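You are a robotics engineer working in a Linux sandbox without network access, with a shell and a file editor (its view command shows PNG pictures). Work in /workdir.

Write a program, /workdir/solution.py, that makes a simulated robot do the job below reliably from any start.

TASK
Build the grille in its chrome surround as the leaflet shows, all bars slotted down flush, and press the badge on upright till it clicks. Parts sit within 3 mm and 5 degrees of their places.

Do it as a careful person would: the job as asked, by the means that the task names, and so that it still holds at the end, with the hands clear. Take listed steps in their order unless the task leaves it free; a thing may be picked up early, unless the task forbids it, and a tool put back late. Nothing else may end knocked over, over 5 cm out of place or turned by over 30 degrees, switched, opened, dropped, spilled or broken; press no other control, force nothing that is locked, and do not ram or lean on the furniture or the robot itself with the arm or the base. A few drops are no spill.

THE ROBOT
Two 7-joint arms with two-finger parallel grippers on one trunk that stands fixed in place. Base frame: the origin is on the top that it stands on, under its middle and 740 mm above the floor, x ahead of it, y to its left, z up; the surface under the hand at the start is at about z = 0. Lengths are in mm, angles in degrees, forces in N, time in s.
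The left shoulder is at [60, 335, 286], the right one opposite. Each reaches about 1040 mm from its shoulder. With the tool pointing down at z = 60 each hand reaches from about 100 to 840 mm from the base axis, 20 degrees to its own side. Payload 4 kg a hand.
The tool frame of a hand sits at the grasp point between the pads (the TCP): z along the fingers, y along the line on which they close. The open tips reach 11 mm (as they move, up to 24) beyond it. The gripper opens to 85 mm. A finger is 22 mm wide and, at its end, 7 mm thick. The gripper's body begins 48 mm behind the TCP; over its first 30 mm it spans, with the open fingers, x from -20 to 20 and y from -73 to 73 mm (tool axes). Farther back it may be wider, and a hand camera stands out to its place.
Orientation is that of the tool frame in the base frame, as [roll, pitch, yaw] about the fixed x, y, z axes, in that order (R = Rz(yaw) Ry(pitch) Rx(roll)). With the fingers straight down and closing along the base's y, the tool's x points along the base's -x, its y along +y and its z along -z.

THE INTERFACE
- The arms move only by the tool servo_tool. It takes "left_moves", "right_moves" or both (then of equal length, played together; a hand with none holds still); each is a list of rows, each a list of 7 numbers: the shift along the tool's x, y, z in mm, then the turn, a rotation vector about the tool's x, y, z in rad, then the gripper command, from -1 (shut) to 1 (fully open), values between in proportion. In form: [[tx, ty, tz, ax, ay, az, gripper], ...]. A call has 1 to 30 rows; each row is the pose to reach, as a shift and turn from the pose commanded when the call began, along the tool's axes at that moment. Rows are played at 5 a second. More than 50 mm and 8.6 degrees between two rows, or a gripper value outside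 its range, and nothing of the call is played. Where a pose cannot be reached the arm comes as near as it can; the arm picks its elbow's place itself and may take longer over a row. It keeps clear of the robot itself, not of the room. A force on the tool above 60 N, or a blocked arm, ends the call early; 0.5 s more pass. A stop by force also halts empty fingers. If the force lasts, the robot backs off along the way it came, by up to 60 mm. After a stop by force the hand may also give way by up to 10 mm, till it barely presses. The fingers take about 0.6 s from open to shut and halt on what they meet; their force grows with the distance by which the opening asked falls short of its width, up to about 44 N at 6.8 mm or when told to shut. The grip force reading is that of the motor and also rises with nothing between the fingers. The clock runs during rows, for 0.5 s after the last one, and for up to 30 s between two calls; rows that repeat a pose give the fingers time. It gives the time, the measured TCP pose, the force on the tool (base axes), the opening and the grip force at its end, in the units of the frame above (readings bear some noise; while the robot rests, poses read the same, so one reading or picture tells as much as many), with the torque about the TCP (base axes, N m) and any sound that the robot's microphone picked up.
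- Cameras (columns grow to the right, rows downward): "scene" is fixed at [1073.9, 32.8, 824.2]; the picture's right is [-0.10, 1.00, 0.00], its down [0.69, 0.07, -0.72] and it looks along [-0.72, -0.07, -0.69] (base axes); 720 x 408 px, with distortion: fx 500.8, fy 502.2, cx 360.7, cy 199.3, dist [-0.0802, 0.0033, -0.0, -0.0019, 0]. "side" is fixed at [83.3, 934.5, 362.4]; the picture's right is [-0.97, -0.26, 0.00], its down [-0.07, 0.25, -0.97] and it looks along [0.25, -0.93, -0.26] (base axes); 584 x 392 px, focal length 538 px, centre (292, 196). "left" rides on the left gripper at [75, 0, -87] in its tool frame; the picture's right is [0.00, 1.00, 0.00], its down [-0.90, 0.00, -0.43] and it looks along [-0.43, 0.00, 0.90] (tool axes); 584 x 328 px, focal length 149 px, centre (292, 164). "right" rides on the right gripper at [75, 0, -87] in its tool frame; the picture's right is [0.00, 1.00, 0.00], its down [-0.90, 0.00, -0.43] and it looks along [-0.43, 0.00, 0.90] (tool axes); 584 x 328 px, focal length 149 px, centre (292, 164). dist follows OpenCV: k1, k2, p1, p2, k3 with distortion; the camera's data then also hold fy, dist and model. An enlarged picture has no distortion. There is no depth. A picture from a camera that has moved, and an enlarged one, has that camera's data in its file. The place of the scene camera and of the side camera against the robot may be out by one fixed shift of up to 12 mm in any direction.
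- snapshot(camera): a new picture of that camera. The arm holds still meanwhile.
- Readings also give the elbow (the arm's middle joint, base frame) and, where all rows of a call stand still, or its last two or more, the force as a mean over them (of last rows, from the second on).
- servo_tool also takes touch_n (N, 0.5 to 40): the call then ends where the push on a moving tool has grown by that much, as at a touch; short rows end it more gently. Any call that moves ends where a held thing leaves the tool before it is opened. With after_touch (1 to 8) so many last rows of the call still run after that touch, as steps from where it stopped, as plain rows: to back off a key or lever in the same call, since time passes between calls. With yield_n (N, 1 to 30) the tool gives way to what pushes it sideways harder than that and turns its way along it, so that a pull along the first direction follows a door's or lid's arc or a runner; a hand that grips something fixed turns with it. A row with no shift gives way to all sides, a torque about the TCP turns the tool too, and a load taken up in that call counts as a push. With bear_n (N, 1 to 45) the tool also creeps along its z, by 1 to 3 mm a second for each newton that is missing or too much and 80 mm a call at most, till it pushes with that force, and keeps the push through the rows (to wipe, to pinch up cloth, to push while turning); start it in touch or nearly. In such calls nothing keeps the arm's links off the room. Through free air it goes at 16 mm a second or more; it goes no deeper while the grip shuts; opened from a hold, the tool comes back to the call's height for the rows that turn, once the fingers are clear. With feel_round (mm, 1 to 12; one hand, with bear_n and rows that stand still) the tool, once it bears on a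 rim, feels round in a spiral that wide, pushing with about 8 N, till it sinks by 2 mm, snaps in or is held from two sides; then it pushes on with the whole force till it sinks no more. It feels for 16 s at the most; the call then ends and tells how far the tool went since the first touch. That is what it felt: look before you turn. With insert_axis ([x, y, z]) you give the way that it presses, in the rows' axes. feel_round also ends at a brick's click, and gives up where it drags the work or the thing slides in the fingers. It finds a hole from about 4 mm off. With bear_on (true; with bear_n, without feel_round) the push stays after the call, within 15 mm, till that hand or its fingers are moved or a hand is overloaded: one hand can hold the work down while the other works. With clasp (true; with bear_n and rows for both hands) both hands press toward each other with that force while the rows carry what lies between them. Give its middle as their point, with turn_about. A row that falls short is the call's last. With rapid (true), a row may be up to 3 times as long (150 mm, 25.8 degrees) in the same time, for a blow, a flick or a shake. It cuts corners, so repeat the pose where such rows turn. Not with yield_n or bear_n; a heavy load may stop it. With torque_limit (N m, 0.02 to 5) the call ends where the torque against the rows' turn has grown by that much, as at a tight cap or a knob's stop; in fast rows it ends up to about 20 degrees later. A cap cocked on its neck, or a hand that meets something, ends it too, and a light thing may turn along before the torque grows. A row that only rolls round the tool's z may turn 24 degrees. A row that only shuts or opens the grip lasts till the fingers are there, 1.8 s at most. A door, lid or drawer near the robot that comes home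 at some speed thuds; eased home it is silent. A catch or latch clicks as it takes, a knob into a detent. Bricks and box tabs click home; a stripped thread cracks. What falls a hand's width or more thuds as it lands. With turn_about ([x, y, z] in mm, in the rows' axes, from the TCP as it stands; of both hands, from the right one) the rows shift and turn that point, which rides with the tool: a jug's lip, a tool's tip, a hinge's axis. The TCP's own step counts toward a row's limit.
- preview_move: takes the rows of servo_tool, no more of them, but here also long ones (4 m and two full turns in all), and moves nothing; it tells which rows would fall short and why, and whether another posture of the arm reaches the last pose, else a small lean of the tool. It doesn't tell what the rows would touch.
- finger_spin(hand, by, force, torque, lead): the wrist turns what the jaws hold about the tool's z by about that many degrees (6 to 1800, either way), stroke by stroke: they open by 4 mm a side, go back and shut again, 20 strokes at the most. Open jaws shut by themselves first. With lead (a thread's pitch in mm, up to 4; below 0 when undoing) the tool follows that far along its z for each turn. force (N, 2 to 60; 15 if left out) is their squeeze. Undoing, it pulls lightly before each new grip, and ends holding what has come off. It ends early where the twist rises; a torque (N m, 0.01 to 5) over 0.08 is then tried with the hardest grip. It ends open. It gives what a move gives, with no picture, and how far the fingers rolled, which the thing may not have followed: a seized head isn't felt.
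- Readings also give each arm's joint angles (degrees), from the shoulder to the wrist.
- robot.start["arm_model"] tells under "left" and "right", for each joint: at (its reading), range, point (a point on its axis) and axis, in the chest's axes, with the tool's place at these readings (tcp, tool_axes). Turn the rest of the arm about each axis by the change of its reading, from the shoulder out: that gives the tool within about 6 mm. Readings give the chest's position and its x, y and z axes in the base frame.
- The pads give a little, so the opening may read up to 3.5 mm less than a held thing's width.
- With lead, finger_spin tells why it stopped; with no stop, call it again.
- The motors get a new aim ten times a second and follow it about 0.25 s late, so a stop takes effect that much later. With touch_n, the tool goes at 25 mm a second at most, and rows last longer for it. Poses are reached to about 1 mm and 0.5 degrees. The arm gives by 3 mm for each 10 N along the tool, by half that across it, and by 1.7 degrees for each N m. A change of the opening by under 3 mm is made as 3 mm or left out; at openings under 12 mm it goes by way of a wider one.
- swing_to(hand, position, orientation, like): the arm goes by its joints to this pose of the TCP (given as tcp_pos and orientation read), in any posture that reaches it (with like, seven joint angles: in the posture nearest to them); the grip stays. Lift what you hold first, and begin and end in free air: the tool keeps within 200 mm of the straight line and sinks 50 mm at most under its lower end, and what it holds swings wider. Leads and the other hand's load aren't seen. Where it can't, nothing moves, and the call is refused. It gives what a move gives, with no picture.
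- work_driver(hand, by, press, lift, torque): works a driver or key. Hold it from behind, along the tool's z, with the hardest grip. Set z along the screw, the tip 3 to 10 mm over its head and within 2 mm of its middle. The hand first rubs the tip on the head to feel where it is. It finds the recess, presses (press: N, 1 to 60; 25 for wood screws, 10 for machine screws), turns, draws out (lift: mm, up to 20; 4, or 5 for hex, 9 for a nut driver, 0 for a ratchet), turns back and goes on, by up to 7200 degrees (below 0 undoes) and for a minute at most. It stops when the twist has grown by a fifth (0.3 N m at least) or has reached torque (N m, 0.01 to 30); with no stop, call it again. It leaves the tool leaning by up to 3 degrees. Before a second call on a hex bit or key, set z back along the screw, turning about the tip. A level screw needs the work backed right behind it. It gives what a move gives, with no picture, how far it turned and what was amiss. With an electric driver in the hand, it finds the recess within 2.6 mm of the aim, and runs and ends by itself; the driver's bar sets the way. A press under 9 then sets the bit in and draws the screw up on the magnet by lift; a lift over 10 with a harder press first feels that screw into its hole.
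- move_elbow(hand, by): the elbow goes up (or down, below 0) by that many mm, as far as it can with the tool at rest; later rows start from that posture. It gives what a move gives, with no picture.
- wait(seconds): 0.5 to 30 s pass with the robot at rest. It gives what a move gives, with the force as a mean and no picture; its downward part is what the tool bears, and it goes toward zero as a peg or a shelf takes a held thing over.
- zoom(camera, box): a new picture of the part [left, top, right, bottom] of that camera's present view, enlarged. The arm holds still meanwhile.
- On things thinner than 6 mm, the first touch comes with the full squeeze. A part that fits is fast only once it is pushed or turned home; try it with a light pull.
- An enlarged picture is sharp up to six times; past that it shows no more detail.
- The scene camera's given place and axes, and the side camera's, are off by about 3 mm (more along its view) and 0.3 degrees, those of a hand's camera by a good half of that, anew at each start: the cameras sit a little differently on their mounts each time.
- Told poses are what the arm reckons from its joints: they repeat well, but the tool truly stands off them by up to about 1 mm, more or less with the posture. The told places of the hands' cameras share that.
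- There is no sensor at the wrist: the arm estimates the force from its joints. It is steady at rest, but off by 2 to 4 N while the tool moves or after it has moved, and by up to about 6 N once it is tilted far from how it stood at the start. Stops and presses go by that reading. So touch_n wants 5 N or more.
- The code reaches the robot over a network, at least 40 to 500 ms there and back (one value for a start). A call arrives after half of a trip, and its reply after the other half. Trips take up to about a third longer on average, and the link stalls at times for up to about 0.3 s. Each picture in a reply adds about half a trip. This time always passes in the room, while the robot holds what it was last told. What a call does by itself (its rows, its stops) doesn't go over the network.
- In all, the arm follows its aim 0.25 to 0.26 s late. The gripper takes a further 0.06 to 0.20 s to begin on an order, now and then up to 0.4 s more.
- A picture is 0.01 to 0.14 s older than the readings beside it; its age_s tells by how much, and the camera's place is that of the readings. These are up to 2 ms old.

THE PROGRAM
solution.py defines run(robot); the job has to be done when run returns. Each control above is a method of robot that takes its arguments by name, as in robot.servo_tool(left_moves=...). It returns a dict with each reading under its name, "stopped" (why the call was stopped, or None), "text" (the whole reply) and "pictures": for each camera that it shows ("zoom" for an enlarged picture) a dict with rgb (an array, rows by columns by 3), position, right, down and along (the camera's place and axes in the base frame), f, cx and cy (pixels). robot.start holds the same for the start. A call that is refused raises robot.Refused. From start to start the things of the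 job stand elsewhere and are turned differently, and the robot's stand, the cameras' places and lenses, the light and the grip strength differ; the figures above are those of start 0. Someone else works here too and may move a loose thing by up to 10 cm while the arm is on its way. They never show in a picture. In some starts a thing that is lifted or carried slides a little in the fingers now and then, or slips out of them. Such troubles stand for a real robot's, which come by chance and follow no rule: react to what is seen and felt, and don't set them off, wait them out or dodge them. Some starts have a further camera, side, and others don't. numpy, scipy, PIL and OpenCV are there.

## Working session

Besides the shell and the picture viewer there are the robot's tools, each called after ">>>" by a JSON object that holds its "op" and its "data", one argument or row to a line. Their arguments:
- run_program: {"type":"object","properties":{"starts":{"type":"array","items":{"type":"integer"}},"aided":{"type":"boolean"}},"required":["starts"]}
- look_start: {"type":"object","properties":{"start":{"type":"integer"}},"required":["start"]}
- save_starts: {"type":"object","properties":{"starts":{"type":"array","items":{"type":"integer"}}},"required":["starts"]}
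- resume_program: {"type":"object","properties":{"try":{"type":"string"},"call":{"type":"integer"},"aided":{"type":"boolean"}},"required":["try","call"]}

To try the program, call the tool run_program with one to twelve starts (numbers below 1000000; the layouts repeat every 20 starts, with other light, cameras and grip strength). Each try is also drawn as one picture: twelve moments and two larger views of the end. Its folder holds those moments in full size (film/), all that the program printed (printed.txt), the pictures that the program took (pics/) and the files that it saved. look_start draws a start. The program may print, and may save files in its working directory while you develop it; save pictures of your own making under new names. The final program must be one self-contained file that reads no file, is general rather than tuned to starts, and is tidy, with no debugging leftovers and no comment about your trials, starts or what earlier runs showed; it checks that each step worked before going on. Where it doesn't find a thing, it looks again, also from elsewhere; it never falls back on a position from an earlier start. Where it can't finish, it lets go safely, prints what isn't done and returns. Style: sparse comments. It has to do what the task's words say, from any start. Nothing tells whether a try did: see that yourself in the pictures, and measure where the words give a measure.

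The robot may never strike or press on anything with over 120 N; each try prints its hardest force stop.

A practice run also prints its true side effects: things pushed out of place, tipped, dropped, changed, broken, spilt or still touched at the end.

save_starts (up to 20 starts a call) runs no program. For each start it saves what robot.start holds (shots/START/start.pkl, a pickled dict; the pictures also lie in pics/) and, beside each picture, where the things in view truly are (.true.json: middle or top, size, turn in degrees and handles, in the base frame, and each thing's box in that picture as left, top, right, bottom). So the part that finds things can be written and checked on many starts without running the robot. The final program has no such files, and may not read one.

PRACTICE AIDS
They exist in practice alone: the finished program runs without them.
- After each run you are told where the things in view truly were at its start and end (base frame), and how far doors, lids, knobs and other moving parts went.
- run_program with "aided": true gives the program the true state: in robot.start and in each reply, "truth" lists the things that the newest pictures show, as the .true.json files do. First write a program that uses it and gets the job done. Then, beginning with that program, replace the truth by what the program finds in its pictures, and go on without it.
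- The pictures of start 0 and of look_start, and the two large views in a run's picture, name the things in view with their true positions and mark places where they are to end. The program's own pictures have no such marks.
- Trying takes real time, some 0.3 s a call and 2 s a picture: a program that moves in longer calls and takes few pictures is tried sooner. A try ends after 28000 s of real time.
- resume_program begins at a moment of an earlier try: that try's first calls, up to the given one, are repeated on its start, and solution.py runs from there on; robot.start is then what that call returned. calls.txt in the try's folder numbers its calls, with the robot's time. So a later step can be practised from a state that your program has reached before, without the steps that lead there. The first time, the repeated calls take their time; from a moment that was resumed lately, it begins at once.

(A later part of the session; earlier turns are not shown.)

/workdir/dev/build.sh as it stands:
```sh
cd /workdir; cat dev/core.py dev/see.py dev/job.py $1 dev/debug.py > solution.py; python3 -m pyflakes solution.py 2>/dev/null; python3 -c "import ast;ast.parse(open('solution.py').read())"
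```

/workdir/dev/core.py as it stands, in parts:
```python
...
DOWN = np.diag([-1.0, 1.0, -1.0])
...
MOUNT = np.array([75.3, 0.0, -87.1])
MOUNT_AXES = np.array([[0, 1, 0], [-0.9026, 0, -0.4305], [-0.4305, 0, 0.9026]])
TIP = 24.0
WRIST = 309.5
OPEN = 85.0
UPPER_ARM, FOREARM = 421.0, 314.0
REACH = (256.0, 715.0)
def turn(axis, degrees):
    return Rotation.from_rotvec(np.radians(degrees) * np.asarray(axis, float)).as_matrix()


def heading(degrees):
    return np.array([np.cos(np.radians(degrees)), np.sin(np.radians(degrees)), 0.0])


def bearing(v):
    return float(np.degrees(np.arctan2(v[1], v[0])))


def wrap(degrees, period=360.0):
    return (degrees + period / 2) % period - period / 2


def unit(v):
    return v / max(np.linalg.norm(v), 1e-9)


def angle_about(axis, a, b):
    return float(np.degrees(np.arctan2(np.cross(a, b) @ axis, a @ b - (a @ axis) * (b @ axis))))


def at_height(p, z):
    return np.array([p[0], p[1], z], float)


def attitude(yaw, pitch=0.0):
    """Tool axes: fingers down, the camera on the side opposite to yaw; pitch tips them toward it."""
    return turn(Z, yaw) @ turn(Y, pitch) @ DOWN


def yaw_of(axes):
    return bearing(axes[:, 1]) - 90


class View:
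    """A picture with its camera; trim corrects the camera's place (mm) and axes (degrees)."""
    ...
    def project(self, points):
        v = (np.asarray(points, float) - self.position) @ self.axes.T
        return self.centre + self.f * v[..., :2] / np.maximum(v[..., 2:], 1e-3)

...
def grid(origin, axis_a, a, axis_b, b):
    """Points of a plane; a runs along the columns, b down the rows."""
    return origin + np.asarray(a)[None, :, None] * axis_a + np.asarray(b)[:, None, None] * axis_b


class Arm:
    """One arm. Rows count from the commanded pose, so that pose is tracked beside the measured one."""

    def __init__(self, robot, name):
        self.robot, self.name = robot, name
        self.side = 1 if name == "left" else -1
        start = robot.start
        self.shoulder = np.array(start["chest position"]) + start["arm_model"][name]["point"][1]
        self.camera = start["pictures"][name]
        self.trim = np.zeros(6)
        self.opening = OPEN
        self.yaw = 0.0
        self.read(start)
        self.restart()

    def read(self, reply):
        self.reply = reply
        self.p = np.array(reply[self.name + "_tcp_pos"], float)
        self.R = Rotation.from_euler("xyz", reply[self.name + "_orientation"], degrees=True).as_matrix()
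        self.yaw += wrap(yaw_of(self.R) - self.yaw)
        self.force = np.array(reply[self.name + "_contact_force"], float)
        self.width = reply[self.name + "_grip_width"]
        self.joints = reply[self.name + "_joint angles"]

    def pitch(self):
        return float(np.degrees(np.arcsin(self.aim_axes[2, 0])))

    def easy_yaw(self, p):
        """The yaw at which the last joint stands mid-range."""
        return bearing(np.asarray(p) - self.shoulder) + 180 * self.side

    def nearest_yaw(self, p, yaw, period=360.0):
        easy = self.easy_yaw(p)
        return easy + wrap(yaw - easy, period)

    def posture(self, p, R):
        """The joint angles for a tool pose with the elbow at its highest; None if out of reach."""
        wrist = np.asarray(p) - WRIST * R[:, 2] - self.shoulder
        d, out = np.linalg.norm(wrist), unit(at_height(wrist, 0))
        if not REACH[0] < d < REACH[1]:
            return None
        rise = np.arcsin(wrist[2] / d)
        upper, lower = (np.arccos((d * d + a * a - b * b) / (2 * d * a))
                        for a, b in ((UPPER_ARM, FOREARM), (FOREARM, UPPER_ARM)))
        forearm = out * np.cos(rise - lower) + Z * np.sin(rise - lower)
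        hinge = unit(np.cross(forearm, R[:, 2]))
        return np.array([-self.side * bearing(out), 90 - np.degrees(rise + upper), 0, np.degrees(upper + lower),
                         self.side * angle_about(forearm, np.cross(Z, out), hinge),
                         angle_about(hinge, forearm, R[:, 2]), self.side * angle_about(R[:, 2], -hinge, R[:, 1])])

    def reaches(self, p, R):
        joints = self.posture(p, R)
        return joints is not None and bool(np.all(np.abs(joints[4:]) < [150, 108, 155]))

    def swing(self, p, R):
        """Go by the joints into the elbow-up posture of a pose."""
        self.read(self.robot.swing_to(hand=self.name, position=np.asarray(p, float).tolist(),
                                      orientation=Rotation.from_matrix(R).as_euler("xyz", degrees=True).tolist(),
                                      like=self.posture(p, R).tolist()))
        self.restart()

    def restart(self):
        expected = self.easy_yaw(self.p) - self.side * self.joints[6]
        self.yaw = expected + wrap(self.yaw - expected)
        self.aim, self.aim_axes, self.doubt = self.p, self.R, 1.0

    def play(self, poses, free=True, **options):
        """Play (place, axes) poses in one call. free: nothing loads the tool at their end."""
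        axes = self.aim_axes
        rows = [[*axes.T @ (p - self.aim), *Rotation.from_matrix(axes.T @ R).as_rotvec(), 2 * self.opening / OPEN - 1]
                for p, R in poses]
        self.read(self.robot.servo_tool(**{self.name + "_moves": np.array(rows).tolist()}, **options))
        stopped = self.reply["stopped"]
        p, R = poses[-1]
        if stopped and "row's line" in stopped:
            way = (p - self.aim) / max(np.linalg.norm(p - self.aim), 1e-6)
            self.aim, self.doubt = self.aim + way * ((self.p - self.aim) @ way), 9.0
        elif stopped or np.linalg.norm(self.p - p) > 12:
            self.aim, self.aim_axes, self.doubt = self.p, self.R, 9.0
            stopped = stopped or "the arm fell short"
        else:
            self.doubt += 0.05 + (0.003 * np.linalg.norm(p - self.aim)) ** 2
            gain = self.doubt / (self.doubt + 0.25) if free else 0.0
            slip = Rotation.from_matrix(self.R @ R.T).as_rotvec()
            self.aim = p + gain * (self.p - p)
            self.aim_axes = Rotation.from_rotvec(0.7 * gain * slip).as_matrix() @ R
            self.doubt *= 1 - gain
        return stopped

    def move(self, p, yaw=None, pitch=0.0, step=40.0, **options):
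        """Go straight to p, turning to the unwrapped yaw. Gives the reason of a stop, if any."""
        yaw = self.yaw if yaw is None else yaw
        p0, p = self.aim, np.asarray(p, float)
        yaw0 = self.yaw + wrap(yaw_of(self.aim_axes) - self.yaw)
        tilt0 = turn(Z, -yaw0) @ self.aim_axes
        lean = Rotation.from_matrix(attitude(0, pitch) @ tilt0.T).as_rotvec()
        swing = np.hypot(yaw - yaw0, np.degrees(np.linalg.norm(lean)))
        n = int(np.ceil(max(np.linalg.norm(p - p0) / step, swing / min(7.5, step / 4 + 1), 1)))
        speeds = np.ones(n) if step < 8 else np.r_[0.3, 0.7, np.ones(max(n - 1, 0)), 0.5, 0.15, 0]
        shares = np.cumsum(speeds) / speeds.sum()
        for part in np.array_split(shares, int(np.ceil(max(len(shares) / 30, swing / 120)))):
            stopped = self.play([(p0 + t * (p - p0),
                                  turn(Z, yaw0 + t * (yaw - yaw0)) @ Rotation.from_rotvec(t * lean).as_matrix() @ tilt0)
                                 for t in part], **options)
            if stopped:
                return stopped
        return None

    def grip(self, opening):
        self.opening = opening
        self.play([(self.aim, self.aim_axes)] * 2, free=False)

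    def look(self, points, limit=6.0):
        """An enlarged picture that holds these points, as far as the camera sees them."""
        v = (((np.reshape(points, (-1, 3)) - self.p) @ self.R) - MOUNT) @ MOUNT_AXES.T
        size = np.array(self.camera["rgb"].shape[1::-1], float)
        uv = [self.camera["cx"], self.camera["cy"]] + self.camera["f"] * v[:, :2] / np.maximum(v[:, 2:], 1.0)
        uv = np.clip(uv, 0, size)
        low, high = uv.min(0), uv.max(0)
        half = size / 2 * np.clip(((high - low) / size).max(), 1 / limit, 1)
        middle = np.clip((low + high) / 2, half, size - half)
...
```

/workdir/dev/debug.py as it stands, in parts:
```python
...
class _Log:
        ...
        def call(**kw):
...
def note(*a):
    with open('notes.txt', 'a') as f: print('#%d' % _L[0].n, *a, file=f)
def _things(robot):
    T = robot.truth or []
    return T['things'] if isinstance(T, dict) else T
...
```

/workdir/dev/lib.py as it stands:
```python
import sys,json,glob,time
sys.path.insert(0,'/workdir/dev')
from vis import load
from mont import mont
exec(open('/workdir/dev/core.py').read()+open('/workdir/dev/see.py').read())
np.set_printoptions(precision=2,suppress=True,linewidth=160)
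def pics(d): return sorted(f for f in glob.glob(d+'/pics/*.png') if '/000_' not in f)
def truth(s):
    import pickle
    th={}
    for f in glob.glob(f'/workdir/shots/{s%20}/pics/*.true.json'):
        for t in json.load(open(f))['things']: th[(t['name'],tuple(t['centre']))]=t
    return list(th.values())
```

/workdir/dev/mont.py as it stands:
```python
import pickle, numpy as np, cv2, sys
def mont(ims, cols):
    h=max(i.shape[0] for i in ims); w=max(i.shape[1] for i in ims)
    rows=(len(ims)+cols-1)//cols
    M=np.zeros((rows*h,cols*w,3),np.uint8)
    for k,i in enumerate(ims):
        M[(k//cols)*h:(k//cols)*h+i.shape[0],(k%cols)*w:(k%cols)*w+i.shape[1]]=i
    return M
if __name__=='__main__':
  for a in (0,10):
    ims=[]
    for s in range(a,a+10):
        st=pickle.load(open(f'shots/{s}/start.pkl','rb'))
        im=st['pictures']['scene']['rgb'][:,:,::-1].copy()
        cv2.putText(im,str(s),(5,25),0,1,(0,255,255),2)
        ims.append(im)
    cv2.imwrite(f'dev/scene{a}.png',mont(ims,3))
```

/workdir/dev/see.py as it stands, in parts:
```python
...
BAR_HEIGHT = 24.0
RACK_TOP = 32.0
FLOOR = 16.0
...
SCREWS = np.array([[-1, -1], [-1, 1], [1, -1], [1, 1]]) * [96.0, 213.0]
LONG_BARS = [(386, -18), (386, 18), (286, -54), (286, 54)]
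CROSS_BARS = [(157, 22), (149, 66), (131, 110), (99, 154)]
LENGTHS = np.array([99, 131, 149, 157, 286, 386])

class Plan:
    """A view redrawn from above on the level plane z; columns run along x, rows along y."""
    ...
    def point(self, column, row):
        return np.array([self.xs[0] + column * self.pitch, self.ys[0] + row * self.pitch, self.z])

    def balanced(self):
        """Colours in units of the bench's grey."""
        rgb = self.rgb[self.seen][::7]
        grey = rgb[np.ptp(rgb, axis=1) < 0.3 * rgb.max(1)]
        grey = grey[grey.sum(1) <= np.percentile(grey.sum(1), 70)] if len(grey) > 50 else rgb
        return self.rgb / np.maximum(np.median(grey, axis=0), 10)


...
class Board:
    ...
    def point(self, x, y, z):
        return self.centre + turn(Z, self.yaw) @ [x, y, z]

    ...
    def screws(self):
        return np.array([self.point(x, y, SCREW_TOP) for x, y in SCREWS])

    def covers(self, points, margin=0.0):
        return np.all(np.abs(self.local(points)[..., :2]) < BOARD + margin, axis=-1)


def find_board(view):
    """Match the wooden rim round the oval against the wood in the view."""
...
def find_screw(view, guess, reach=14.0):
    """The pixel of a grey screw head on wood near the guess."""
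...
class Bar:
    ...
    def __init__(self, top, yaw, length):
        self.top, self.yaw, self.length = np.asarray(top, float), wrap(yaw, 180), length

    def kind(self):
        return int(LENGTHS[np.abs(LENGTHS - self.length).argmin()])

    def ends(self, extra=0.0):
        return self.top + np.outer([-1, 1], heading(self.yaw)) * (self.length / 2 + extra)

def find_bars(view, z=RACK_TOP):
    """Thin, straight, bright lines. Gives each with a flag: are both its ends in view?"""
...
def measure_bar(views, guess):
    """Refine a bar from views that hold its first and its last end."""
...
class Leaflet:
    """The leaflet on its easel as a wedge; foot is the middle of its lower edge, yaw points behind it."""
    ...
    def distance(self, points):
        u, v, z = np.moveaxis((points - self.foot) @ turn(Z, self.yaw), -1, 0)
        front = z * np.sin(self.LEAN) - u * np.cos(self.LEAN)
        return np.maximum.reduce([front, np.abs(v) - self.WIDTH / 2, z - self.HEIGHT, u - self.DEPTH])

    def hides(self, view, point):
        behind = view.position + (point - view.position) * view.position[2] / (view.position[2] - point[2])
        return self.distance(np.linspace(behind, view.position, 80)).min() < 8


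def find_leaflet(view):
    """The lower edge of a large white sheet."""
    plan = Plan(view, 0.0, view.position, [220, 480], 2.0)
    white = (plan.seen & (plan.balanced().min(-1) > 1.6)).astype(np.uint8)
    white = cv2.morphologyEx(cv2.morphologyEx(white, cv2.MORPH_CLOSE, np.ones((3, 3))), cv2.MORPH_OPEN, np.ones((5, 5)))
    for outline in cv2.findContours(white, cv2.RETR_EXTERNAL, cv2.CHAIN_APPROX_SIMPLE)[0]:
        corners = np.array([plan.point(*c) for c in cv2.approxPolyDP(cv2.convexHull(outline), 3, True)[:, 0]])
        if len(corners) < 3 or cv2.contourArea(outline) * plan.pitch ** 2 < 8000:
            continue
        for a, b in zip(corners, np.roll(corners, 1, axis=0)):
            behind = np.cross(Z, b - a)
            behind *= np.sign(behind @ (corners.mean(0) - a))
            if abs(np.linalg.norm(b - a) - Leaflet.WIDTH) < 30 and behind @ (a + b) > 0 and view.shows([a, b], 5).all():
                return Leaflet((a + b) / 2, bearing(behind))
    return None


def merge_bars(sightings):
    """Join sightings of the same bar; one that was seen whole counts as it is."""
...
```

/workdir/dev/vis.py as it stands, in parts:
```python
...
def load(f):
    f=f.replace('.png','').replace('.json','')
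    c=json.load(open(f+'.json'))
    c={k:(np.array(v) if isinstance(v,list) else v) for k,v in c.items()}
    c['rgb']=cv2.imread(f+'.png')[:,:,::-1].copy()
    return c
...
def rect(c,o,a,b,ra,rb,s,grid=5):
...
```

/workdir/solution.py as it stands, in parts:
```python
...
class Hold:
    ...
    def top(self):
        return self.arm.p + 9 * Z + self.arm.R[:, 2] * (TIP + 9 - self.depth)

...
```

View /workdir/dev/a.png

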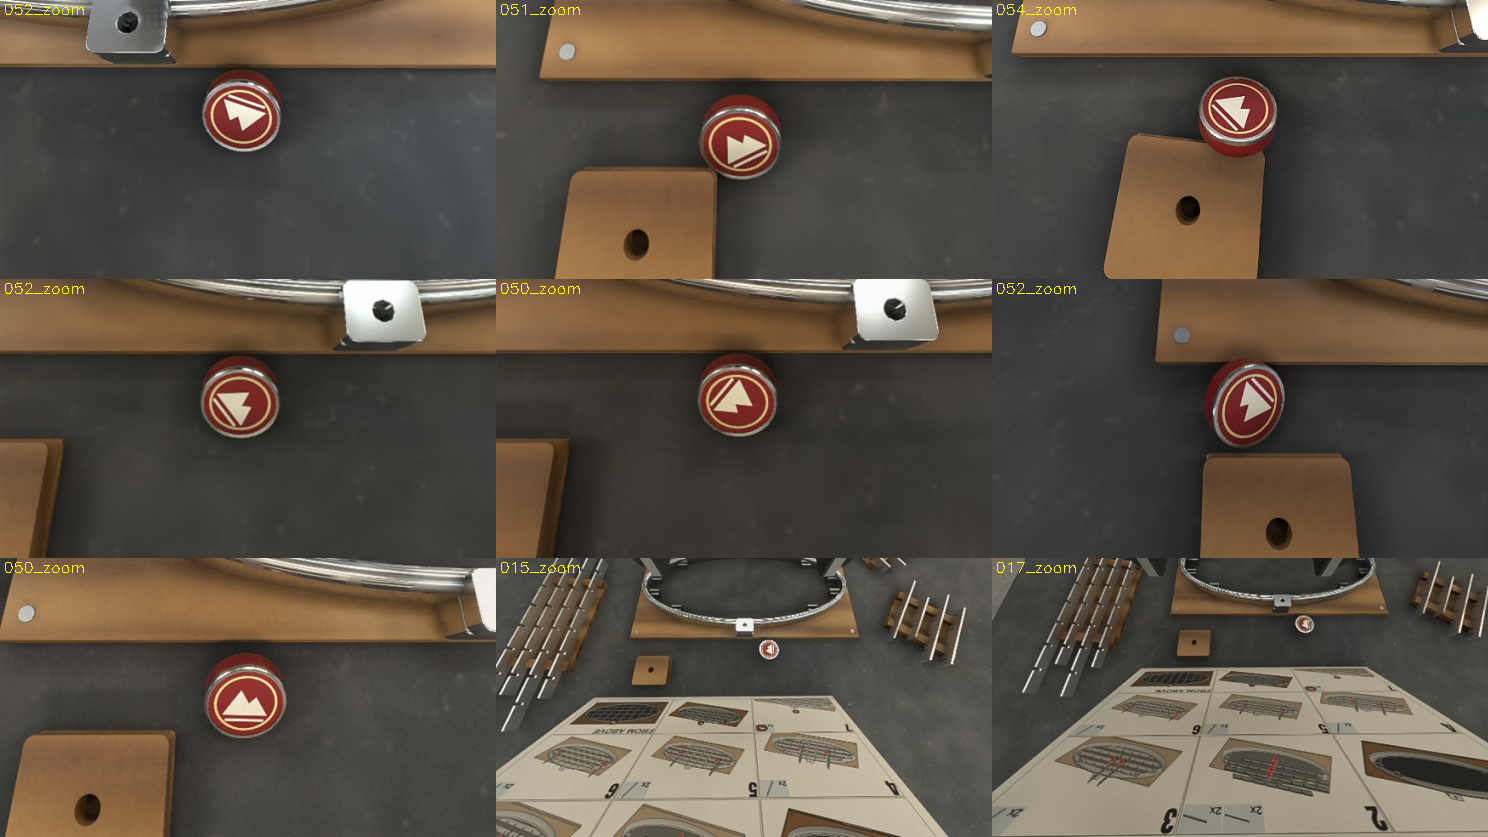

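```bash
cd /workdir/dev; python3 - <<'E'
s=open('see.py').read()
s=s.replace('''    def balanced(self):
        """Colours in units of the bench's grey."""''','''    def balanced(self, share=70):
        """Colours in units of the bench's grey, taken from the darker share of the grey cells."""''')
s=s.replace("np.percentile(grey.sum(1), 70)","np.percentile(grey.sum(1), share)")
s=s.replace("plan.balanced().min(-1) > 1.6)","plan.balanced(35).min(-1) > 1.65)")
open('see.py','w').write(s)
E
cat > t11.py <<'E'
from lib import *
from vis import rect
import pickle
ims=[]
for s in (1,2,3,4,6,11,17,18):
    d=f'/workdir/runs/010_start{s}'; P=pics(d)
    l=find_leaflet(View(load(P[1]))); 
    trim,c,yaw=pickle.load(open(d+'/cal.pkl','rb')); B=Board(*c[:2],yaw)
    V=[View(load(f),trim) for f in P]
    S=B.point(99,0,44); V=[v for v in V if v.f>800 and np.linalg.norm(v.project(S)-[292,164])<60]
    print(s,l and (l.foot,round(l.yaw,1)),len(V))
    if s in (1,3,6,18):
      for v in V:
        c=dict(position=v.position,right=v.axes[0],down=v.axes[1],along=v.axes[2],f=v.f,cx=v.centre[0],cy=v.centre[1],rgb=v.rgb)
        ims.append(rect(c,S,heading(yaw),-heading(yaw+90),(-20,20),(-20,20),6.5))
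cv2.imwrite('a.png',mont(ims,6))
E
python3 t11.py
```

```text
1 (array([505.9, -30.1,   0. ]), -0.0) 3
2 None 3
3 (array([ 552.8, -136.8,    0. ]), -0.8) 3
4 None 3
6 (array([ 558.7, -115.4,    0. ]), 1.3) 3
11 (array([565.2,  -0.6,   0. ]), 0.8) 3
17 (array([ 560.9, -141.9,    0. ]), -1.6) 3
18 (array([568.9, -97.2,   0. ]), 0.3) 3
```

View /workdir/dev/a.png

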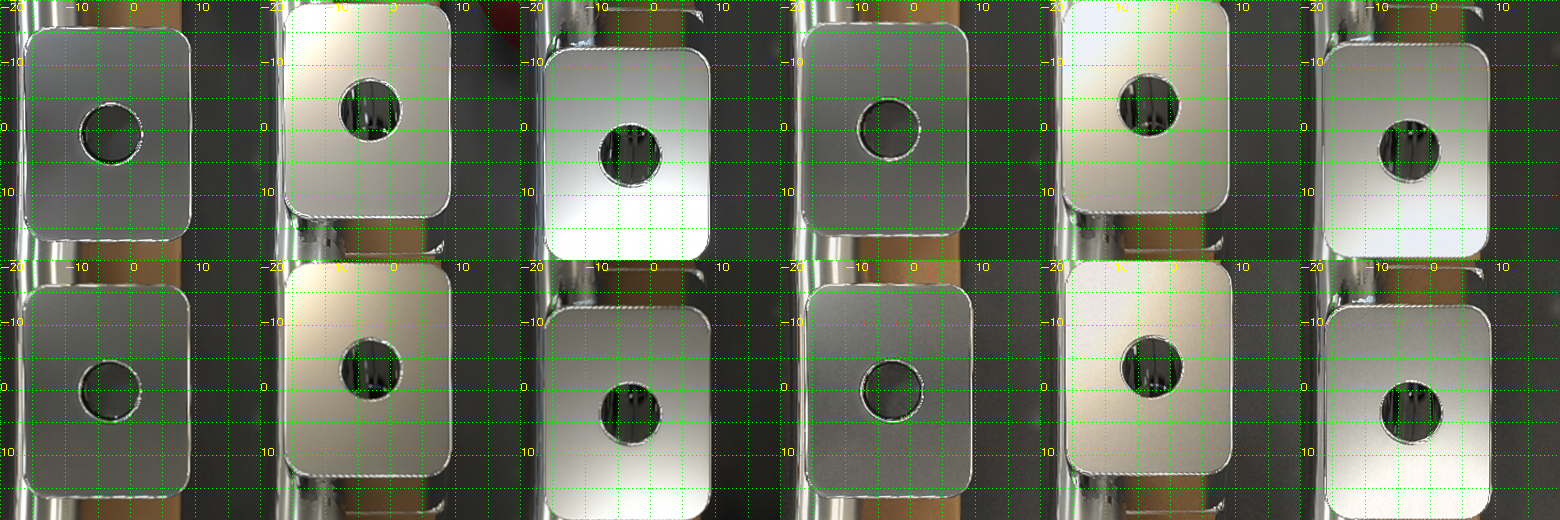

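```bash
cd /workdir/dev; cat > t12.py <<'E'
from lib import *
ims=[]
for s in (2,4,3):
    v=View(load(pics(f'/workdir/runs/010_start{s}')[1]))
    plan = Plan(v, 0.0, v.position, [220, 480], 2.0)
    g=plan.balanced(35).min(-1)*plan.seen
    ims.append(plan.rgb[...,::-1].astype(np.uint8)); ims.append(cv2.applyColorMap(np.clip(g*80,0,255).astype(np.uint8),cv2.COLORMAP_JET))
cv2.imwrite('a.png',mont(ims,6))
E
python3 t12.py
```

```text
(no output)
```

View /workdir/dev/a.png

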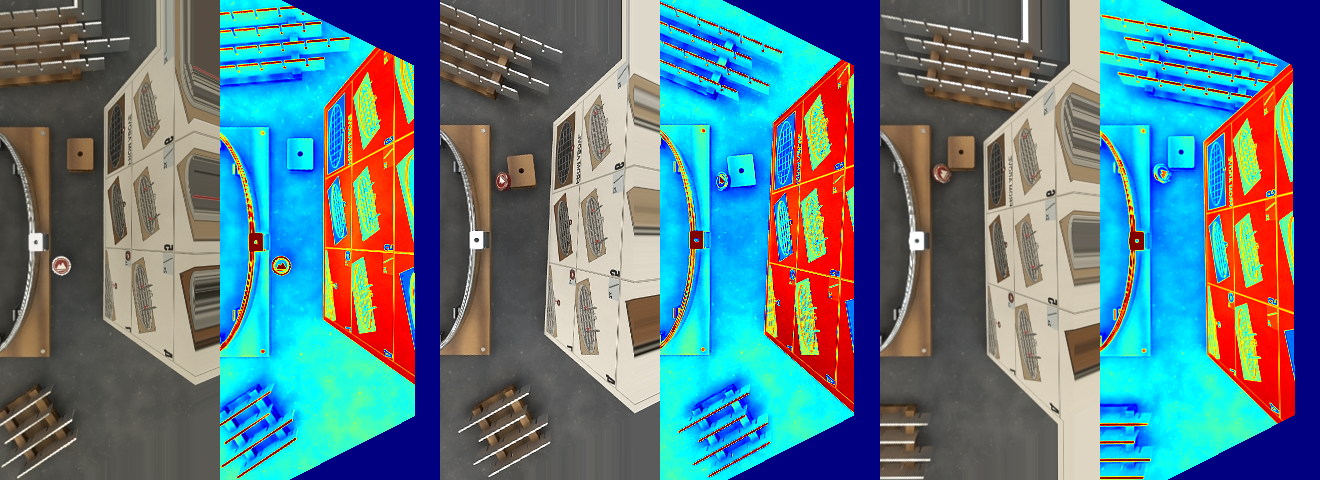

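```bash
cd /workdir/dev; python3 - <<'E'
s=open('see.py').read()
s=s.replace('''    def balanced(self, share=70):
        """Colours in units of the bench's grey, taken from the darker share of the grey cells."""''','''    def balanced(self):
        """Colours in units of the bench's grey."""''')
s=s.replace("np.percentile(grey.sum(1), share)","np.percentile(grey.sum(1), 70)")
a=s.index("    white = (plan.seen & (plan.balanced(35)"); b=s.index("        corners = np.array([plan.point(*c)")
s=s[:a]+'''    light = plan.rgb.mean(-1) * plan.seen
    outlines = []
    for share in (0.75, 0.85, 0.65):
        white = (light > share * np.percentile(light[plan.seen], 93)).astype(np.uint8)
        white = cv2.morphologyEx(cv2.morphologyEx(white, cv2.MORPH_CLOSE, np.ones((3, 3))), cv2.MORPH_OPEN, np.ones((4, 4)))
        outlines += cv2.findContours(white, cv2.RETR_EXTERNAL, cv2.CHAIN_APPROX_SIMPLE)[0]
    for outline in outlines:
'''+s[b:]
open('see.py','w').write(s)
E
cat > t11.py <<'E'
from lib import *
import re
for d in sorted(glob.glob('/workdir/runs/010_start*')+glob.glob('/workdir/runs/009_start*')):
    s=int(d.split('start')[1]); l=find_leaflet(View(load(pics(d)[1])))
    print(s,l and (l.foot[:2],round(l.yaw,1)),[(t['centre'][0]-96,t['centre'][1],t['yaw']+90) for t in truth(s) if 'leaf' in t['name']])
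E
python3 t11.py
```

```text
1 (array([506.6, -27.6]), -0.3) [(502.0, -28.0, 0.0)]
2 (array([ 556.2, -152.4]), -0.8) [(550.0, -156.0, 0.0)]
3 (array([ 556.5, -130.8]), -1.9) [(551.0, -136.0, -1.0)]
4 (array([561.3, -19.3]), 2.2) [(559.0, -19.0, 2.0)]
5 (array([564.1,  67.8]), -3.4) []
6 (array([ 561.6, -109.9]), 0.5) [(557.0, -110.0, 1.0)]
7 (array([ 569.4, -108.5]), -0.3) [(561.0, -112.0, 1.0)]
8 (array([565.3, -85.2]), -0.5) [(559.0, -90.0, 0.0)]
1 (array([511.9, -22.1]), -1.6) [(502.0, -28.0, 0.0)]
11 (array([567.2,   2.4]), 0.8) [(563.0, -2.0, 1.0)]
17 (array([ 562.9, -135.9]), -2.7) [(554.0, -143.0, -2.0)]
18 (array([574.9, -93.2]), -0.3) [(567.0, -95.0, 1.0)]
2 (array([ 554.9, -153.9]), -0.3) [(550.0, -156.0, 0.0)]
3 (array([ 558.8, -130.8]), -1.8) [(551.0, -136.0, -1.0)]
4 (array([561.3, -19.3]), 2.2) [(559.0, -19.0, 2.0)]
6 (array([ 562.7, -110.4]), 0.3) [(557.0, -110.0, 1.0)]
```

```bash
cd /workdir; for r in 008_start3 009_start3 009_start5 009_start8; do echo == $r; grep -v "^    T" runs/$r/log.txt | grep -B4 "held thing" | grep servo | cut -c1-125; done; grep -h -o "\['.*" runs/009_start*/log.txt | sed -E 's/[0-9]+/N/g' | cut -c1-220 | sort | uniq -c | sort -rn | head -8
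```

```text
== 008_start3
88 servo 138.6 r p[549.0, -532.2, 37.8] o[179.9, 0.1, 10.4] F[1.3, 0.0, 1.9] w22.1 g0.0 j[-19, 47, 6, 88, -6, 45, 38] {'touch
89 servo 139.9 r p[548.9, -532.3, 37.8] o[-179.8, -0.3, 10.4] F[1.0, 0.4, 1.9] w2.7 g46.1 j[-20, 47, 6, 89, -6, 44, 38]   
91 servo 142.3 r p[549.1, -532.9, 86.2] o[-179.8, -0.3, 10.4] F[1.0, 1.0, -0.5] w2.7 g46.1 j[-19, 43, 6, 87, -6, 51, 38]   
92 servo 144.5 r p[433.8, -481.5, 86.2] o[-179.9, 0.0, 10.4] F[1.9, 0.5, 1.6] w0.0 g40.9 j[-17, 31, 7, 112, -6, 37, 39]  stop
== 009_start3
194 servo 323.1 l p[226.3, 220.8, 41.5] o[180.0, 12.0, -5.9] F[0.2, 1.7, 0.8] w22.1 g0.0 j[-6, 38, -45, 140, 44, 30, -71] {'t
195 servo 324.4 l p[226.8, 220.5, 41.6] o[180.0, 12.0, -5.9] F[0.1, 2.1, 0.0] w2.7 g45.2 j[-6, 38, -45, 140, 44, 30, -71]   
197 servo 326.9 l p[227.1, 220.5, 89.7] o[180.0, 11.9, -5.9] F[-0.3, 0.3, -1.0] w2.7 g45.5 j[-17, 32, -58, 137, 33, 40, -62] 
198 servo 329.7 l p[304.8, 5.3, 89.9] o[180.0, 12.2, -2.2] F[-0.5, 1.2, -0.9] w0.0 g41.5 j[15, 47, -51, 102, 30, 56, -75]  st
== 009_start5
244 servo 411.7 l p[323.9, 378.0, 37.5] o[180.0, 0.0, 23.9] F[-0.1, 0.0, -1.4] w22.1 g0.1 j[-51, 46, -59, 138, 72, 40, -89] {
245 servo 413.1 l p[323.7, 378.4, 38.6] o[-179.9, 0.0, 23.9] F[-0.5, 0.4, -2.1] w2.7 g32.4 j[-51, 45, -59, 138, 72, 40, -89] 
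247 servo 415.6 l p[323.8, 377.7, 85.9] o[-179.9, 0.0, 23.9] F[-1.4, 0.1, -1.7] w2.7 g32.1 j[-59, 40, -70, 135, 58, 46, -77] 
248 servo 417.6 l p[331.1, 231.4, 85.8] o[-179.8, -0.1, 7.5] F[-1.0, 0.1, -1.9] w0.0 g29.4 j[-27, 42, -69, 132, 57, 48, -89] 
== 009_start8
295 servo 503.6 l p[501.5, 198.8, 37.3] o[-179.8, -0.2, -8.2] F[0.1, 0.0, 0.1] w22.1 g0.0 j[40, 45, 36, 104, -38, 43, 25] {'t
296 servo 505.1 l p[501.6, 198.7, 37.6] o[-179.8, -0.2, -8.2] F[0.3, 0.0, 0.4] w2.8 g43.7 j[40, 45, 36, 104, -38, 43, 25]   
298 servo 507.4 l p[501.4, 199.1, 86.9] o[-179.8, -0.2, -8.2] F[0.3, -0.4, 0.0] w0.0 g39.0 j[42, 40, 40, 102, -33, 49, 21]  s
      3 ['stopped in row N (left hand): the held thing left the tool; the commanded pose is now the measured one']
```

```bash
cd /workdir/dev; python3 - <<'E'
s=open('see.py').read()
s=s.replace("return Leaflet((a + b) / 2, bearing(behind))","return Leaflet((a + b) / 2 - 5 * unit(behind), bearing(behind))")
s=s.replace("LONG_BARS =","SOCKET = (96.0, 0.0, 50.4)\nLONG_BARS =")
open('see.py','w').write(s)
s=open('core.py').read()
a=s.index('class Arm:')
s=s[:a]+'''class Arm:
    """One arm. Rows count from the commanded pose, so that pose is tracked beside the measured one."""

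    def __init__(self, robot, name):
        self.robot, self.name = robot, name
        self.side = 1 if name == "left" else -1
        start = robot.start
        self.shoulder = np.array(start["chest position"]) + start["arm_model"][name]["point"][1]
        self.camera = start["pictures"][name]
        self.trim = np.zeros(6)
        self.opening = OPEN
        self.read(start)
        self.aim, self.aim_axes, self.doubt = self.p, self.R, 1.0

    def read(self, reply):
        self.reply = reply
        self.p = np.array(reply[self.name + "_tcp_pos"], float)
        self.R = Rotation.from_euler("xyz", reply[self.name + "_orientation"], degrees=True).as_matrix()
        self.force = np.array(reply[self.name + "_contact_force"], float)
        self.width = reply[self.name + "_grip_width"]
        self.joints = np.array(reply[self.name + "_joint angles"], float)

    def posture(self, p, R):
        """The joint angles for a tool pose with the elbow at its highest; None if out of reach."""
        wrist = np.asarray(p) - WRIST * R[:, 2] - self.shoulder
        d, out = np.linalg.norm(wrist), unit(at_height(wrist, 0))
        if not REACH[0] < d < REACH[1]:
            return None
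        rise = np.arcsin(wrist[2] / d)
        upper, lower = (np.arccos((d * d + a * a - b * b) / (2 * d * a))
                        for a, b in ((UPPER_ARM, FOREARM), (FOREARM, UPPER_ARM)))
        forearm = out * np.cos(rise - lower) + Z * np.sin(rise - lower)
        hinge = unit(np.cross(forearm, R[:, 2]))
        return np.array([-self.side * bearing(out), 90 - np.degrees(rise + upper), 0, np.degrees(upper + lower),
                         self.side * angle_about(forearm, np.cross(Z, out), hinge),
                         angle_about(hinge, forearm, R[:, 2]), self.side * angle_about(R[:, 2], -hinge, R[:, 1])])

    def twist(self, p, R):
        """How far the camera is turned from facing away from the shoulder."""
        return wrap(yaw_of(R) - bearing(p - WRIST * R[:, 2] - self.shoulder) - 180)

    def reaches(self, p, R):
        joints = self.posture(p, R)
        return joints is not None and abs(joints[5]) < 108 and abs(self.twist(p, R)) < 150

    def course(self, start, goal, shares):
        """Poses on the straight way between two poses, turning so that the last joint stays in range."""
        (p0, R0), (p1, R1) = start, goal
        yaws = [bearing(p - WRIST * R[:, 2] - self.shoulder) + 180 + self.twist(p, R) for p, R in (start, goal)]
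        tilt0, tilt1 = turn(Z, -yaws[0]) @ R0, turn(Z, -yaws[1]) @ R1
        lean = Rotation.from_matrix(tilt1 @ tilt0.T).as_rotvec()
        t = np.asarray(shares, float)[:, None]
        turns = Rotation.from_rotvec(np.radians(yaws[0] + t * (yaws[1] - yaws[0])) * Z) * Rotation.from_rotvec(t * lean)
        return p0 + t * (p1 - p0), turns.as_matrix() @ tilt0

    def play(self, places, axes, free=True, **options):
        """Play poses in one call. free: nothing loads the tool at their end."""
        rows = np.column_stack([(places - self.aim) @ self.aim_axes, Rotation.from_matrix(self.aim_axes.T @ axes).as_rotvec(),
                                np.full(len(places), 2 * self.opening / OPEN - 1)])
        self.read(self.robot.servo_tool(**{self.name + "_moves": rows.tolist()}, **options))
        stopped, p, R = self.reply["stopped"], places[-1], axes[-1]
        slip = Rotation.from_matrix(self.R @ R.T).as_rotvec()
        if stopped and "row's line" in stopped:
            way = unit(p - self.aim)
            self.aim, self.doubt = self.aim + way * ((self.p - self.aim) @ way), 9.0
        elif stopped or np.linalg.norm(self.p - p) > 15 or np.linalg.norm(slip) > 0.1:
            self.aim, self.aim_axes, self.doubt = self.p, self.R, 9.0
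            stopped = stopped or "the arm fell short"
        else:
            self.doubt += 0.05 + (0.003 * np.linalg.norm(p - self.aim)) ** 2
            gain = self.doubt / (self.doubt + 0.25) if free else 0.0
            self.aim = p + gain * (self.p - p)
            self.aim_axes = Rotation.from_rotvec(0.7 * gain * slip).as_matrix() @ R
            self.doubt *= 1 - gain
        return stopped

    def move(self, p, R=None, step=40.0, **options):
        """Go straight to a pose in rows of at most step. Gives the reason of a stop, if any."""
        ends = (self.aim, self.aim_axes), (np.asarray(p, float), self.aim_axes if R is None else R)
        axes = self.course(*ends, np.linspace(0, 1, 9))[1]
        swing = np.degrees(Rotation.from_matrix(axes[1:] @ axes[:-1].transpose(0, 2, 1)).magnitude().sum())
        n = int(np.ceil(max(np.linalg.norm(p - self.aim) / step, swing / min(7.5, step / 4 + 1), 1)))
        speeds = np.ones(n) if step < 8 else np.r_[0.3, 0.7, np.ones(n - 1), 0.5, 0.15, 0]
        shares = np.cumsum(speeds) / speeds.sum()
        for part in np.array_split(shares, int(np.ceil(max(len(shares) / 30, swing / 120)))):
            stopped = self.play(*self.course(*ends, part), **options)
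            if stopped:
                return stopped
        return None

    def swing(self, p, R):
        """Go by the joints into the elbow-up posture of a pose."""
        self.read(self.robot.swing_to(hand=self.name, position=np.asarray(p, float).tolist(),
                                      orientation=Rotation.from_matrix(R).as_euler("xyz", degrees=True).tolist(),
                                      like=self.posture(p, R).tolist()))
        self.aim, self.aim_axes, self.doubt = self.p, self.R, 1.0

    def grip(self, opening):
        self.opening = opening
        return self.play(np.array([self.aim] * 2), np.array([self.aim_axes] * 2), free=False)

    def look(self, points, limit=6.0):
        """An enlarged picture that holds these points, as far as the camera sees them."""
        v = (((np.reshape(points, (-1, 3)) - self.p) @ self.R) - MOUNT) @ MOUNT_AXES.T
        size = np.array(self.camera["rgb"].shape[1::-1], float)
        uv = [self.camera["cx"], self.camera["cy"]] + self.camera["f"] * v[:, :2] / np.maximum(v[:, 2:], 1.0)
        uv = np.clip(uv, 0, size)
        low, high = uv.min(0), uv.max(0)
        half = size / 2 * np.clip(((high - low) / size).max(), 1 / limit, 1)
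        middle = np.clip((low + high) / 2, half, size - half)
        box = [float(v) for v in np.r_[middle - half, middle + half]]
        return View(self.robot.zoom(camera=self.name, box=box)["pictures"]["zoom"], self.trim)
'''
open('core.py','w').write(s)
E
cat > job.py <<'E'


# Outline of the hand in its own frame, for keeping it clear of things.
HAND = np.array([[x, y, z] for xs, half, zs in (((-11, 11), 25, (TIP,)), ((-20, 20), 73, (-48,)),
                                                ((89,), 14, (-73, -101)), ((-70, 85), 45, (-140, -170)),
                                                ((-45, 45), 45, (-230, -300)))
                 for x in xs for y in (-half, half) for z in zs], float)
AHEAD = attitude(180)
HIGH = 325.0
CARRY = 68.0


class Trouble(Exception):
    pass


class Slipped(Trouble):
    pass


class Hold:
    """A thing in a hand, given by the tool's place and axes in the thing's own frame."""

    def __init__(self, arm, place, axes):
        self.arm, self.place, self.axes = arm, place, axes

    def tool(self, centre, axes):
        return centre + axes @ self.place, axes @ self.axes

    def thing(self):
        axes = self.arm.R @ self.axes.T
        return self.arm.p - axes @ self.place, axes

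    def in_tool(self, points):
        return (points - self.place) @ self.axes


def face_hold(arm, pitch=0.0, along=0.0):
    """A bar held by its faces from above, the camera looking along it."""
    axes, depth = attitude(0, pitch), 18.0 if pitch == 0 else 14.0
    return Hold(arm, np.array([along, 0, BAR_HEIGHT / 2 - 9]) - axes[:, 2] * (TIP + 9 - depth), axes)


def outline(length):
    return grid(np.zeros(3), X, np.linspace(-0.5, 0.5, 11) * length, Z, [-BAR_HEIGHT / 2, BAR_HEIGHT / 2]).reshape(-1, 3)


class Job:
    def __init__(self, robot):
        self.robot = robot
        self.left, self.right = Arm(robot, "left"), Arm(robot, "right")
        self.board = self.leaflet = self.working = None
        self.boards, self.bars, self.false_bars = {}, [], []

    # Getting about

    def clearance(self, places, axes, body=HAND):
        """The least room that points of the tool have over these poses."""
        points = np.reshape(places, (-1, 1, 3)) + body @ np.reshape(axes, (-1, 3, 3)).transpose(0, 2, 1)
        gaps = [np.linalg.norm(points[..., :2] - post, axis=-1) - 60
                for post in ((0, 0), self.left.shoulder[:2], self.right.shoulder[:2])]
        return np.min(gaps + ([self.leaflet.distance(points)] if self.leaflet else []))

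    def path_clearance(self, arm, path, body=HAND):
        return min(self.clearance(*arm.course(a, b, np.linspace(0, 1, 14)), body) for a, b in zip(path, path[1:]))

    def go(self, arm, p, R=None, step=40.0):
        stopped = arm.move(p, R, step)
        if stopped and "left the tool" in stopped:
            raise Slipped("a part slipped out of the fingers")
        if stopped:
            raise Trouble(f"the {arm.name} hand did not get through ({stopped})")

    def travel(self, arm, p, R=AHEAD):
        """Take the empty hand to a pose: up, across and down, over the leaflet if need be."""
        if self.working not in (None, arm):
            self.park(self.working)
        self.working = arm
        for z in (max(arm.p[2], p[2], 110), HIGH):
            if self.board and self.path_clearance(arm, [(at_height(arm.p, z), arm.R), (at_height(p, z), R)]) > 30:
                break
        if z > arm.p[2] + 5:
            self.go(arm, at_height(arm.aim, z))
        if z > p[2] + 5:
            self.go(arm, at_height(p, z), R)
        self.go(arm, p, R)

    def park(self, arm):
        self.working = None
        p = np.array([380, 520 * arm.side, HIGH])
        self.travel(arm, p)
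        self.working = None
        if np.abs(arm.joints[[2, 4]]).max() > 20:
            arm.swing(p + 40 * Z, AHEAD)

    def ease(self, arm):
        """Bring the elbow back up when it has wandered."""
        if np.abs(arm.joints[[2, 4]]).max() > 50:
            self.park(arm)

    def carry(self, arm, p, R, load):
        """Carry a load (points in the tool's frame) low, by the shortest roomy way."""
        body, start, goal = np.vstack([HAND, load]), (arm.aim, arm.aim_axes), (p, R)
        turns = arm.course(start, goal, np.linspace(0, 1, 5))[1]
        vias = [(np.array([x, y, max(p[2], arm.aim[2])]), axes) for x in self.board.centre[0] + np.arange(-60, 121, 30)
                for y in np.linspace(arm.aim[1], p[1], 5) for axes in turns]
        paths = [[start, goal]] + [[start, via, goal] for via in vias if arm.reaches(*via)]
        paths.append([start] + [(at_height(q, HIGH), axes) for q, axes in (start, goal)] + [goal])

        def cost(path):
            length = sum(np.hypot(np.linalg.norm(b[0] - a[0]), 80 * np.linalg.norm(b[1] - a[1])) for a, b in zip(path, path[1:]))
            return length + 40 * max(0, 45 - self.path_clearance(arm, path, body))

        path = paths[0] if self.path_clearance(arm, paths[0], body) > 40 else min(paths, key=cost)
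        for pose in path[1:]:
            self.go(arm, *pose, step=25)

    # Looking round

    def overview(self, arm, x, y):
        p = np.array([x, y, HIGH])
        self.travel(arm, p)
        return arm.look([at_height(p + dx * X, RACK_TOP) for dx in (-220, 230)])

    def locate(self):
        for arm in (self.left, self.right):
            self.go(arm, at_height(arm.p, max(arm.p[2], HIGH)))
        for arm in (self.left, self.right):
            self.park(arm)
        for arm, x, y in ((self.right, 330, -50), (self.left, 420, 150), (self.right, 420, -250)):
            board = find_board(self.overview(arm, x, y))
            if board:
                break
        else:
            raise Trouble("the surround was not found")
        for ahead, aside in ((150, 0), (130, -80), (130, 80), (200, 0)):
            self.leaflet = self.leaflet or find_leaflet(self.overview(self.right, *board.point(ahead, aside, 0)[:2]))
        self.board = board
        note("leaflet", self.leaflet and (self.leaflet.foot, self.leaflet.yaw))

    def hidden(self, view, point):
        return self.leaflet is not None and self.leaflet.hides(view, point)

    def calibrate(self, arm):
        """Find the hand camera's trim and the board's place, as this arm reckons it, from the board's screws."""
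        board, sightings = self.board, []
        for x, y, z, yaw in ((-30, 0, 170, 180), (0, -95, 170, 90), (0, 245, 170, 90), (0, -115, 70, 90)):
            self.travel(arm, board.point(x, y * arm.side, z), attitude(board.yaw + yaw * arm.side))
            camera = arm.p + arm.R @ MOUNT
            for index, screw in enumerate(board.screws()):
                if yaw == 180 or np.linalg.norm((screw - camera)[:2]) < 200:
                    view = arm.look(screw)
                    pixel = find_screw(view, screw)
                    if pixel is not None:
                        sightings.append((view.picture, index, pixel))
        if len(sightings) < 6:
            raise Trouble("the board's screws were not found")
        arm.trim, self.boards[arm], error = calibrate(sightings, board)
        self.board = self.boards[arm]
        note("cal", arm.name, len(sightings), arm.trim, self.board.centre, round(self.board.yaw, 2), round(error, 2))

    def nearer_arm(self, p):
        return self.left if p[1] > self.board.centre[1] else self.right

    def survey(self, arm):
        """List the loose bars on this arm's side."""
        sightings = []
        for x in (300, 550):
            view = self.overview(arm, x, self.board.centre[1] + 350 * arm.side)
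            sightings += [(bar, whole) for bar, whole in find_bars(view)
                          if not self.board.covers(bar.top, 5) and not self.hidden(view, bar.top)]
        found = [bar for bar in merge_bars(sightings) if self.nearer_arm(bar.top) is arm]
        self.bars = found + [bar for bar in self.bars if self.nearer_arm(bar.top) is not arm]
        note("survey", arm.name, [(b.kind(), round(b.length), b.top[:2].round().tolist()) for b in found])

    # The bars

    def seat(self, arm, place):
        """Centre and axes of a place in the grille, the way round that suits the arm."""
        _, x, y, yaw = place
        board = self.boards[arm]
        return self.facing(arm, board.point(x, y, FLOOR + BAR_HEIGHT / 2), board.yaw + yaw)

    def facing(self, arm, centre, yaw):
        return centre, turn(Z, min((yaw, yaw + 180), key=lambda a: abs(arm.twist(centre, attitude(a)))))

    def choose(self, place):
        """A loose bar for this place and a hold that reaches both."""
        bars = sorted((bar for bar in self.bars if abs(bar.length - place[0]) < 7 or bar.kind() == place[0]),
                      key=lambda bar: (bar.misses, bar.kind() != place[0], bar.top[0] * np.sign(place[2] + 0.5)))
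        for bar in bars:
            arms = sorted((self.left, self.right), key=lambda arm: arm is not self.nearer_arm(bar.top))
            for hold in [face_hold(arm, -pitch) for arm in arms for pitch in range(0, 22, 3)]:
                poses = self.facing(hold.arm, bar.centre(), bar.yaw), self.seat(hold.arm, place)
                if all(hold.arm.reaches(*hold.tool(centre + dz * Z, axes)) for centre, axes in poses for dz in (0, 80)):
                    return bar, hold
        return None, None

    def inspect(self, arm, bar):
        """Measure a loose bar from straight above."""
        axes, long = self.facing(arm, bar.top, bar.yaw)[1], bar.length > 200
        p = at_height(bar.top - axes[:, 0] * (15 if long else -45), 250 if long else 200)
        while not arm.reaches(p, axes @ DOWN) and p[2] < HIGH:
            p = p + [8, 0, 8]
        self.travel(arm, p, axes @ DOWN)
        ends, along = bar.ends(20), heading(bar.yaw)
        views = [arm.look([end, end - d * 100 * along]) for end, d in zip(ends, (-1, 1))] if long else [arm.look(ends)]
        return measure_bar(views, bar)

    def fetch(self, place):
        """Lift a bar of the place's length out of its rack."""
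        for _ in range(6):
            guess, hold = self.choose(place)
            if guess is None:
                for arm in sorted((self.left, self.right), key=lambda arm: arm is not self.working):
                    self.survey(arm)
                continue
            self.bars.remove(guess)
            arm = hold.arm
            self.ease(arm)
            bar = self.inspect(arm, guess)
            note("bar", place, arm.name, hold.place.round(), bar and (bar.top, round(bar.yaw, 2), round(bar.length, 2)))
            if bar is None or abs(bar.length - bar.kind()) > 3.5:
                self.survey(self.nearer_arm(guess.top))
                self.false_bars.append(guess.top)
                for other in self.bars:
                    other.misses = sum(np.linalg.norm(other.top - top) < 10 for top in self.false_bars)
                continue
            if bar.kind() != place[0]:
                self.bars.append(bar)
                continue
            p, R = hold.tool(*self.facing(arm, bar.centre(), bar.yaw))
            arm.grip(22)
            self.travel(arm, p + 45 * Z, R)
            self.go(arm, p + 24 * Z, R, step=10)
            if not arm.move(p, R, step=5, touch_n=10):
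                arm.grip(0)
                if 1.5 < arm.width < 4.5:
                    self.go(arm, p + (CARRY - bar.centre()[2]) * Z, R, step=10)
                    return hold
                arm.grip(22)
            self.go(arm, p + 70 * Z, R, step=15)
        raise Trouble(f"no {place[0]} mm bar could be picked up")

    def insert(self, hold, place):
        arm = hold.arm
        centre, axes = self.seat(arm, place)
        p, R = hold.tool(centre, axes)
        self.carry(arm, p + (CARRY - centre[2]) * Z, R, hold.in_tool(outline(place[0])))
        self.go(arm, p + 31 * Z, R, step=5)
        for dz in (26, -4):
            stopped = arm.move(p + dz * Z, R, step=2, touch_n=12, free=dz > 20)
            if stopped:
                break
        note("    ", (arm.p - p) @ axes, arm.force, (stopped or '')[28:60])
        arm.grip(15)
        self.go(arm, at_height(arm.aim, 115), R, step=15)

    def run(self):
        self.locate()
        for arm in (self.right, self.left):
            self.calibrate(arm)
            self.survey(arm)
        for place in PLACES:
            self.insert(self.fetch(place), place)
        self.park(self.working)


def run(robot):
    try:
        Job(robot).run()
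    except Trouble as trouble:
        print("Not done:", trouble)
E
python3 - <<'E'
s=open('/workdir/dev/see.py').read()
s=s.replace('''LONG_BARS = [(386, -18), (386, 18), (286, -54), (286, 54)]
CROSS_BARS = [(157, 22), (149, 66), (131, 110), (99, 154)]
''','''# Length, x, y and yaw of each bar, in the leaflet's order.
PLACES = ([(length, x, 0, 90) for length, x in ((386, -18), (386, 18), (286, -54), (286, 54))]
          + [(length, 0, y * side, 0) for length, y in ((157, 22), (149, 66), (131, 110), (99, 154)) for side in (1, -1)])
''')
s=s.replace('''wrap(yaw, 180), length

''','''wrap(yaw, 180), length
        self.misses = 0

    def centre(self):
        return self.top - BAR_HEIGHT / 2 * Z

''')
open('/workdir/dev/see.py','w').write(s)
E
cat > e4.py <<'E'


def run(robot):
    J = Job(robot); J.locate()
    for A in (J.right, J.left): J.calibrate(A); J.survey(A)
    rng = np.random.default_rng(int(abs(J.left.trim[0]) * 1e6))
    samples = []
    first = rng.integers(3)
    for k, place in enumerate(PLACES):
        try:
            hold = J.fetch(place); A = hold.arm
            if k % 3 != first and k != 11: J.insert(hold, place); continue
            c0 = hold.thing()[0]
            centre, axes = J.seat(A, place); p, R = hold.tool(centre, axes); p = p + (CARRY - centre[2]) * Z
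            path = []; go = J.go; J.go = lambda arm, p, R, step: path.append((p, R))
            J.carry(A, p, R, hold.in_tool(outline(place[0]))); J.go = go
            d = np.linalg.norm(path[0][0] - A.aim); n = int(rng.integers(1, 11))
            sh = np.minimum(np.cumsum(np.r_[0.3, 0.7, np.ones(12)])[:n + 3] * min(22, d / 8) / d, 1)
            P, Q = A.course((A.aim, A.aim_axes), path[0], sh)
            rows = np.column_stack([(P - A.aim) @ A.aim_axes, Rotation.from_matrix(A.aim_axes.T @ Q).as_rotvec(), np.where(np.arange(len(P)) < n - 1, -1, -0.65)])
            A.read(robot.servo_tool(**{A.name + '_moves': rows.tolist()})); A.aim, A.aim_axes, A.opening = A.p, A.R, 15
        except Trouble as t:
            note('TROUBLE', t); continue
        mid = (c0 + A.p) / 2
        J.overview(A, max(mid[0], 280), mid[1]); i0 = robot.n
        T = [t for t in _things(robot) if 'bar' in t['name'] and t['size'][0] == place[0]]
        T.sort(key=lambda t: np.linalg.norm((t['centre'] - mid)[:2]) + 100 * (t['tilt'] < 3))
        if not T: continue
        t = T[0]; c = np.array(t['centre']); a = heading(t['yaw']); idx = [i0]
        for lat in (-110, 110, 0):
            q = at_height(c + lat * np.cross(Z, a) + 10 * X, 230 if place[0] < 200 else 300) - (45 * X if lat == 0 else 0)
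            while not A.reaches(q, AHEAD) and q[2] < 400: q = q + [8, 0, 8]
            J.travel(A, q); A.look([c + s * a * (place[0] / 2 + 25) + w * np.cross(Z, a) for s in (-1, 1) for w in (-35, 35)]); idx.append(robot.n)
        note('DROP', place[0], n, c0.round(), t['centre'], t['yaw'], t['tilt'], t['foot_top_z'])
        samples.append(dict(idx=idx, t=t, trim=A.trim, mid=mid, board=(J.board.centre, J.board.yaw), leaf=(J.leaflet.foot, J.leaflet.yaw), all=_things(robot), bars=[(b.top, b.yaw, b.length) for b in J.bars]))
        _pk.dump(samples, open('drops.pkl', 'wb'))
E
sh build.sh dev/e4.py
```

```text
(no output)
```

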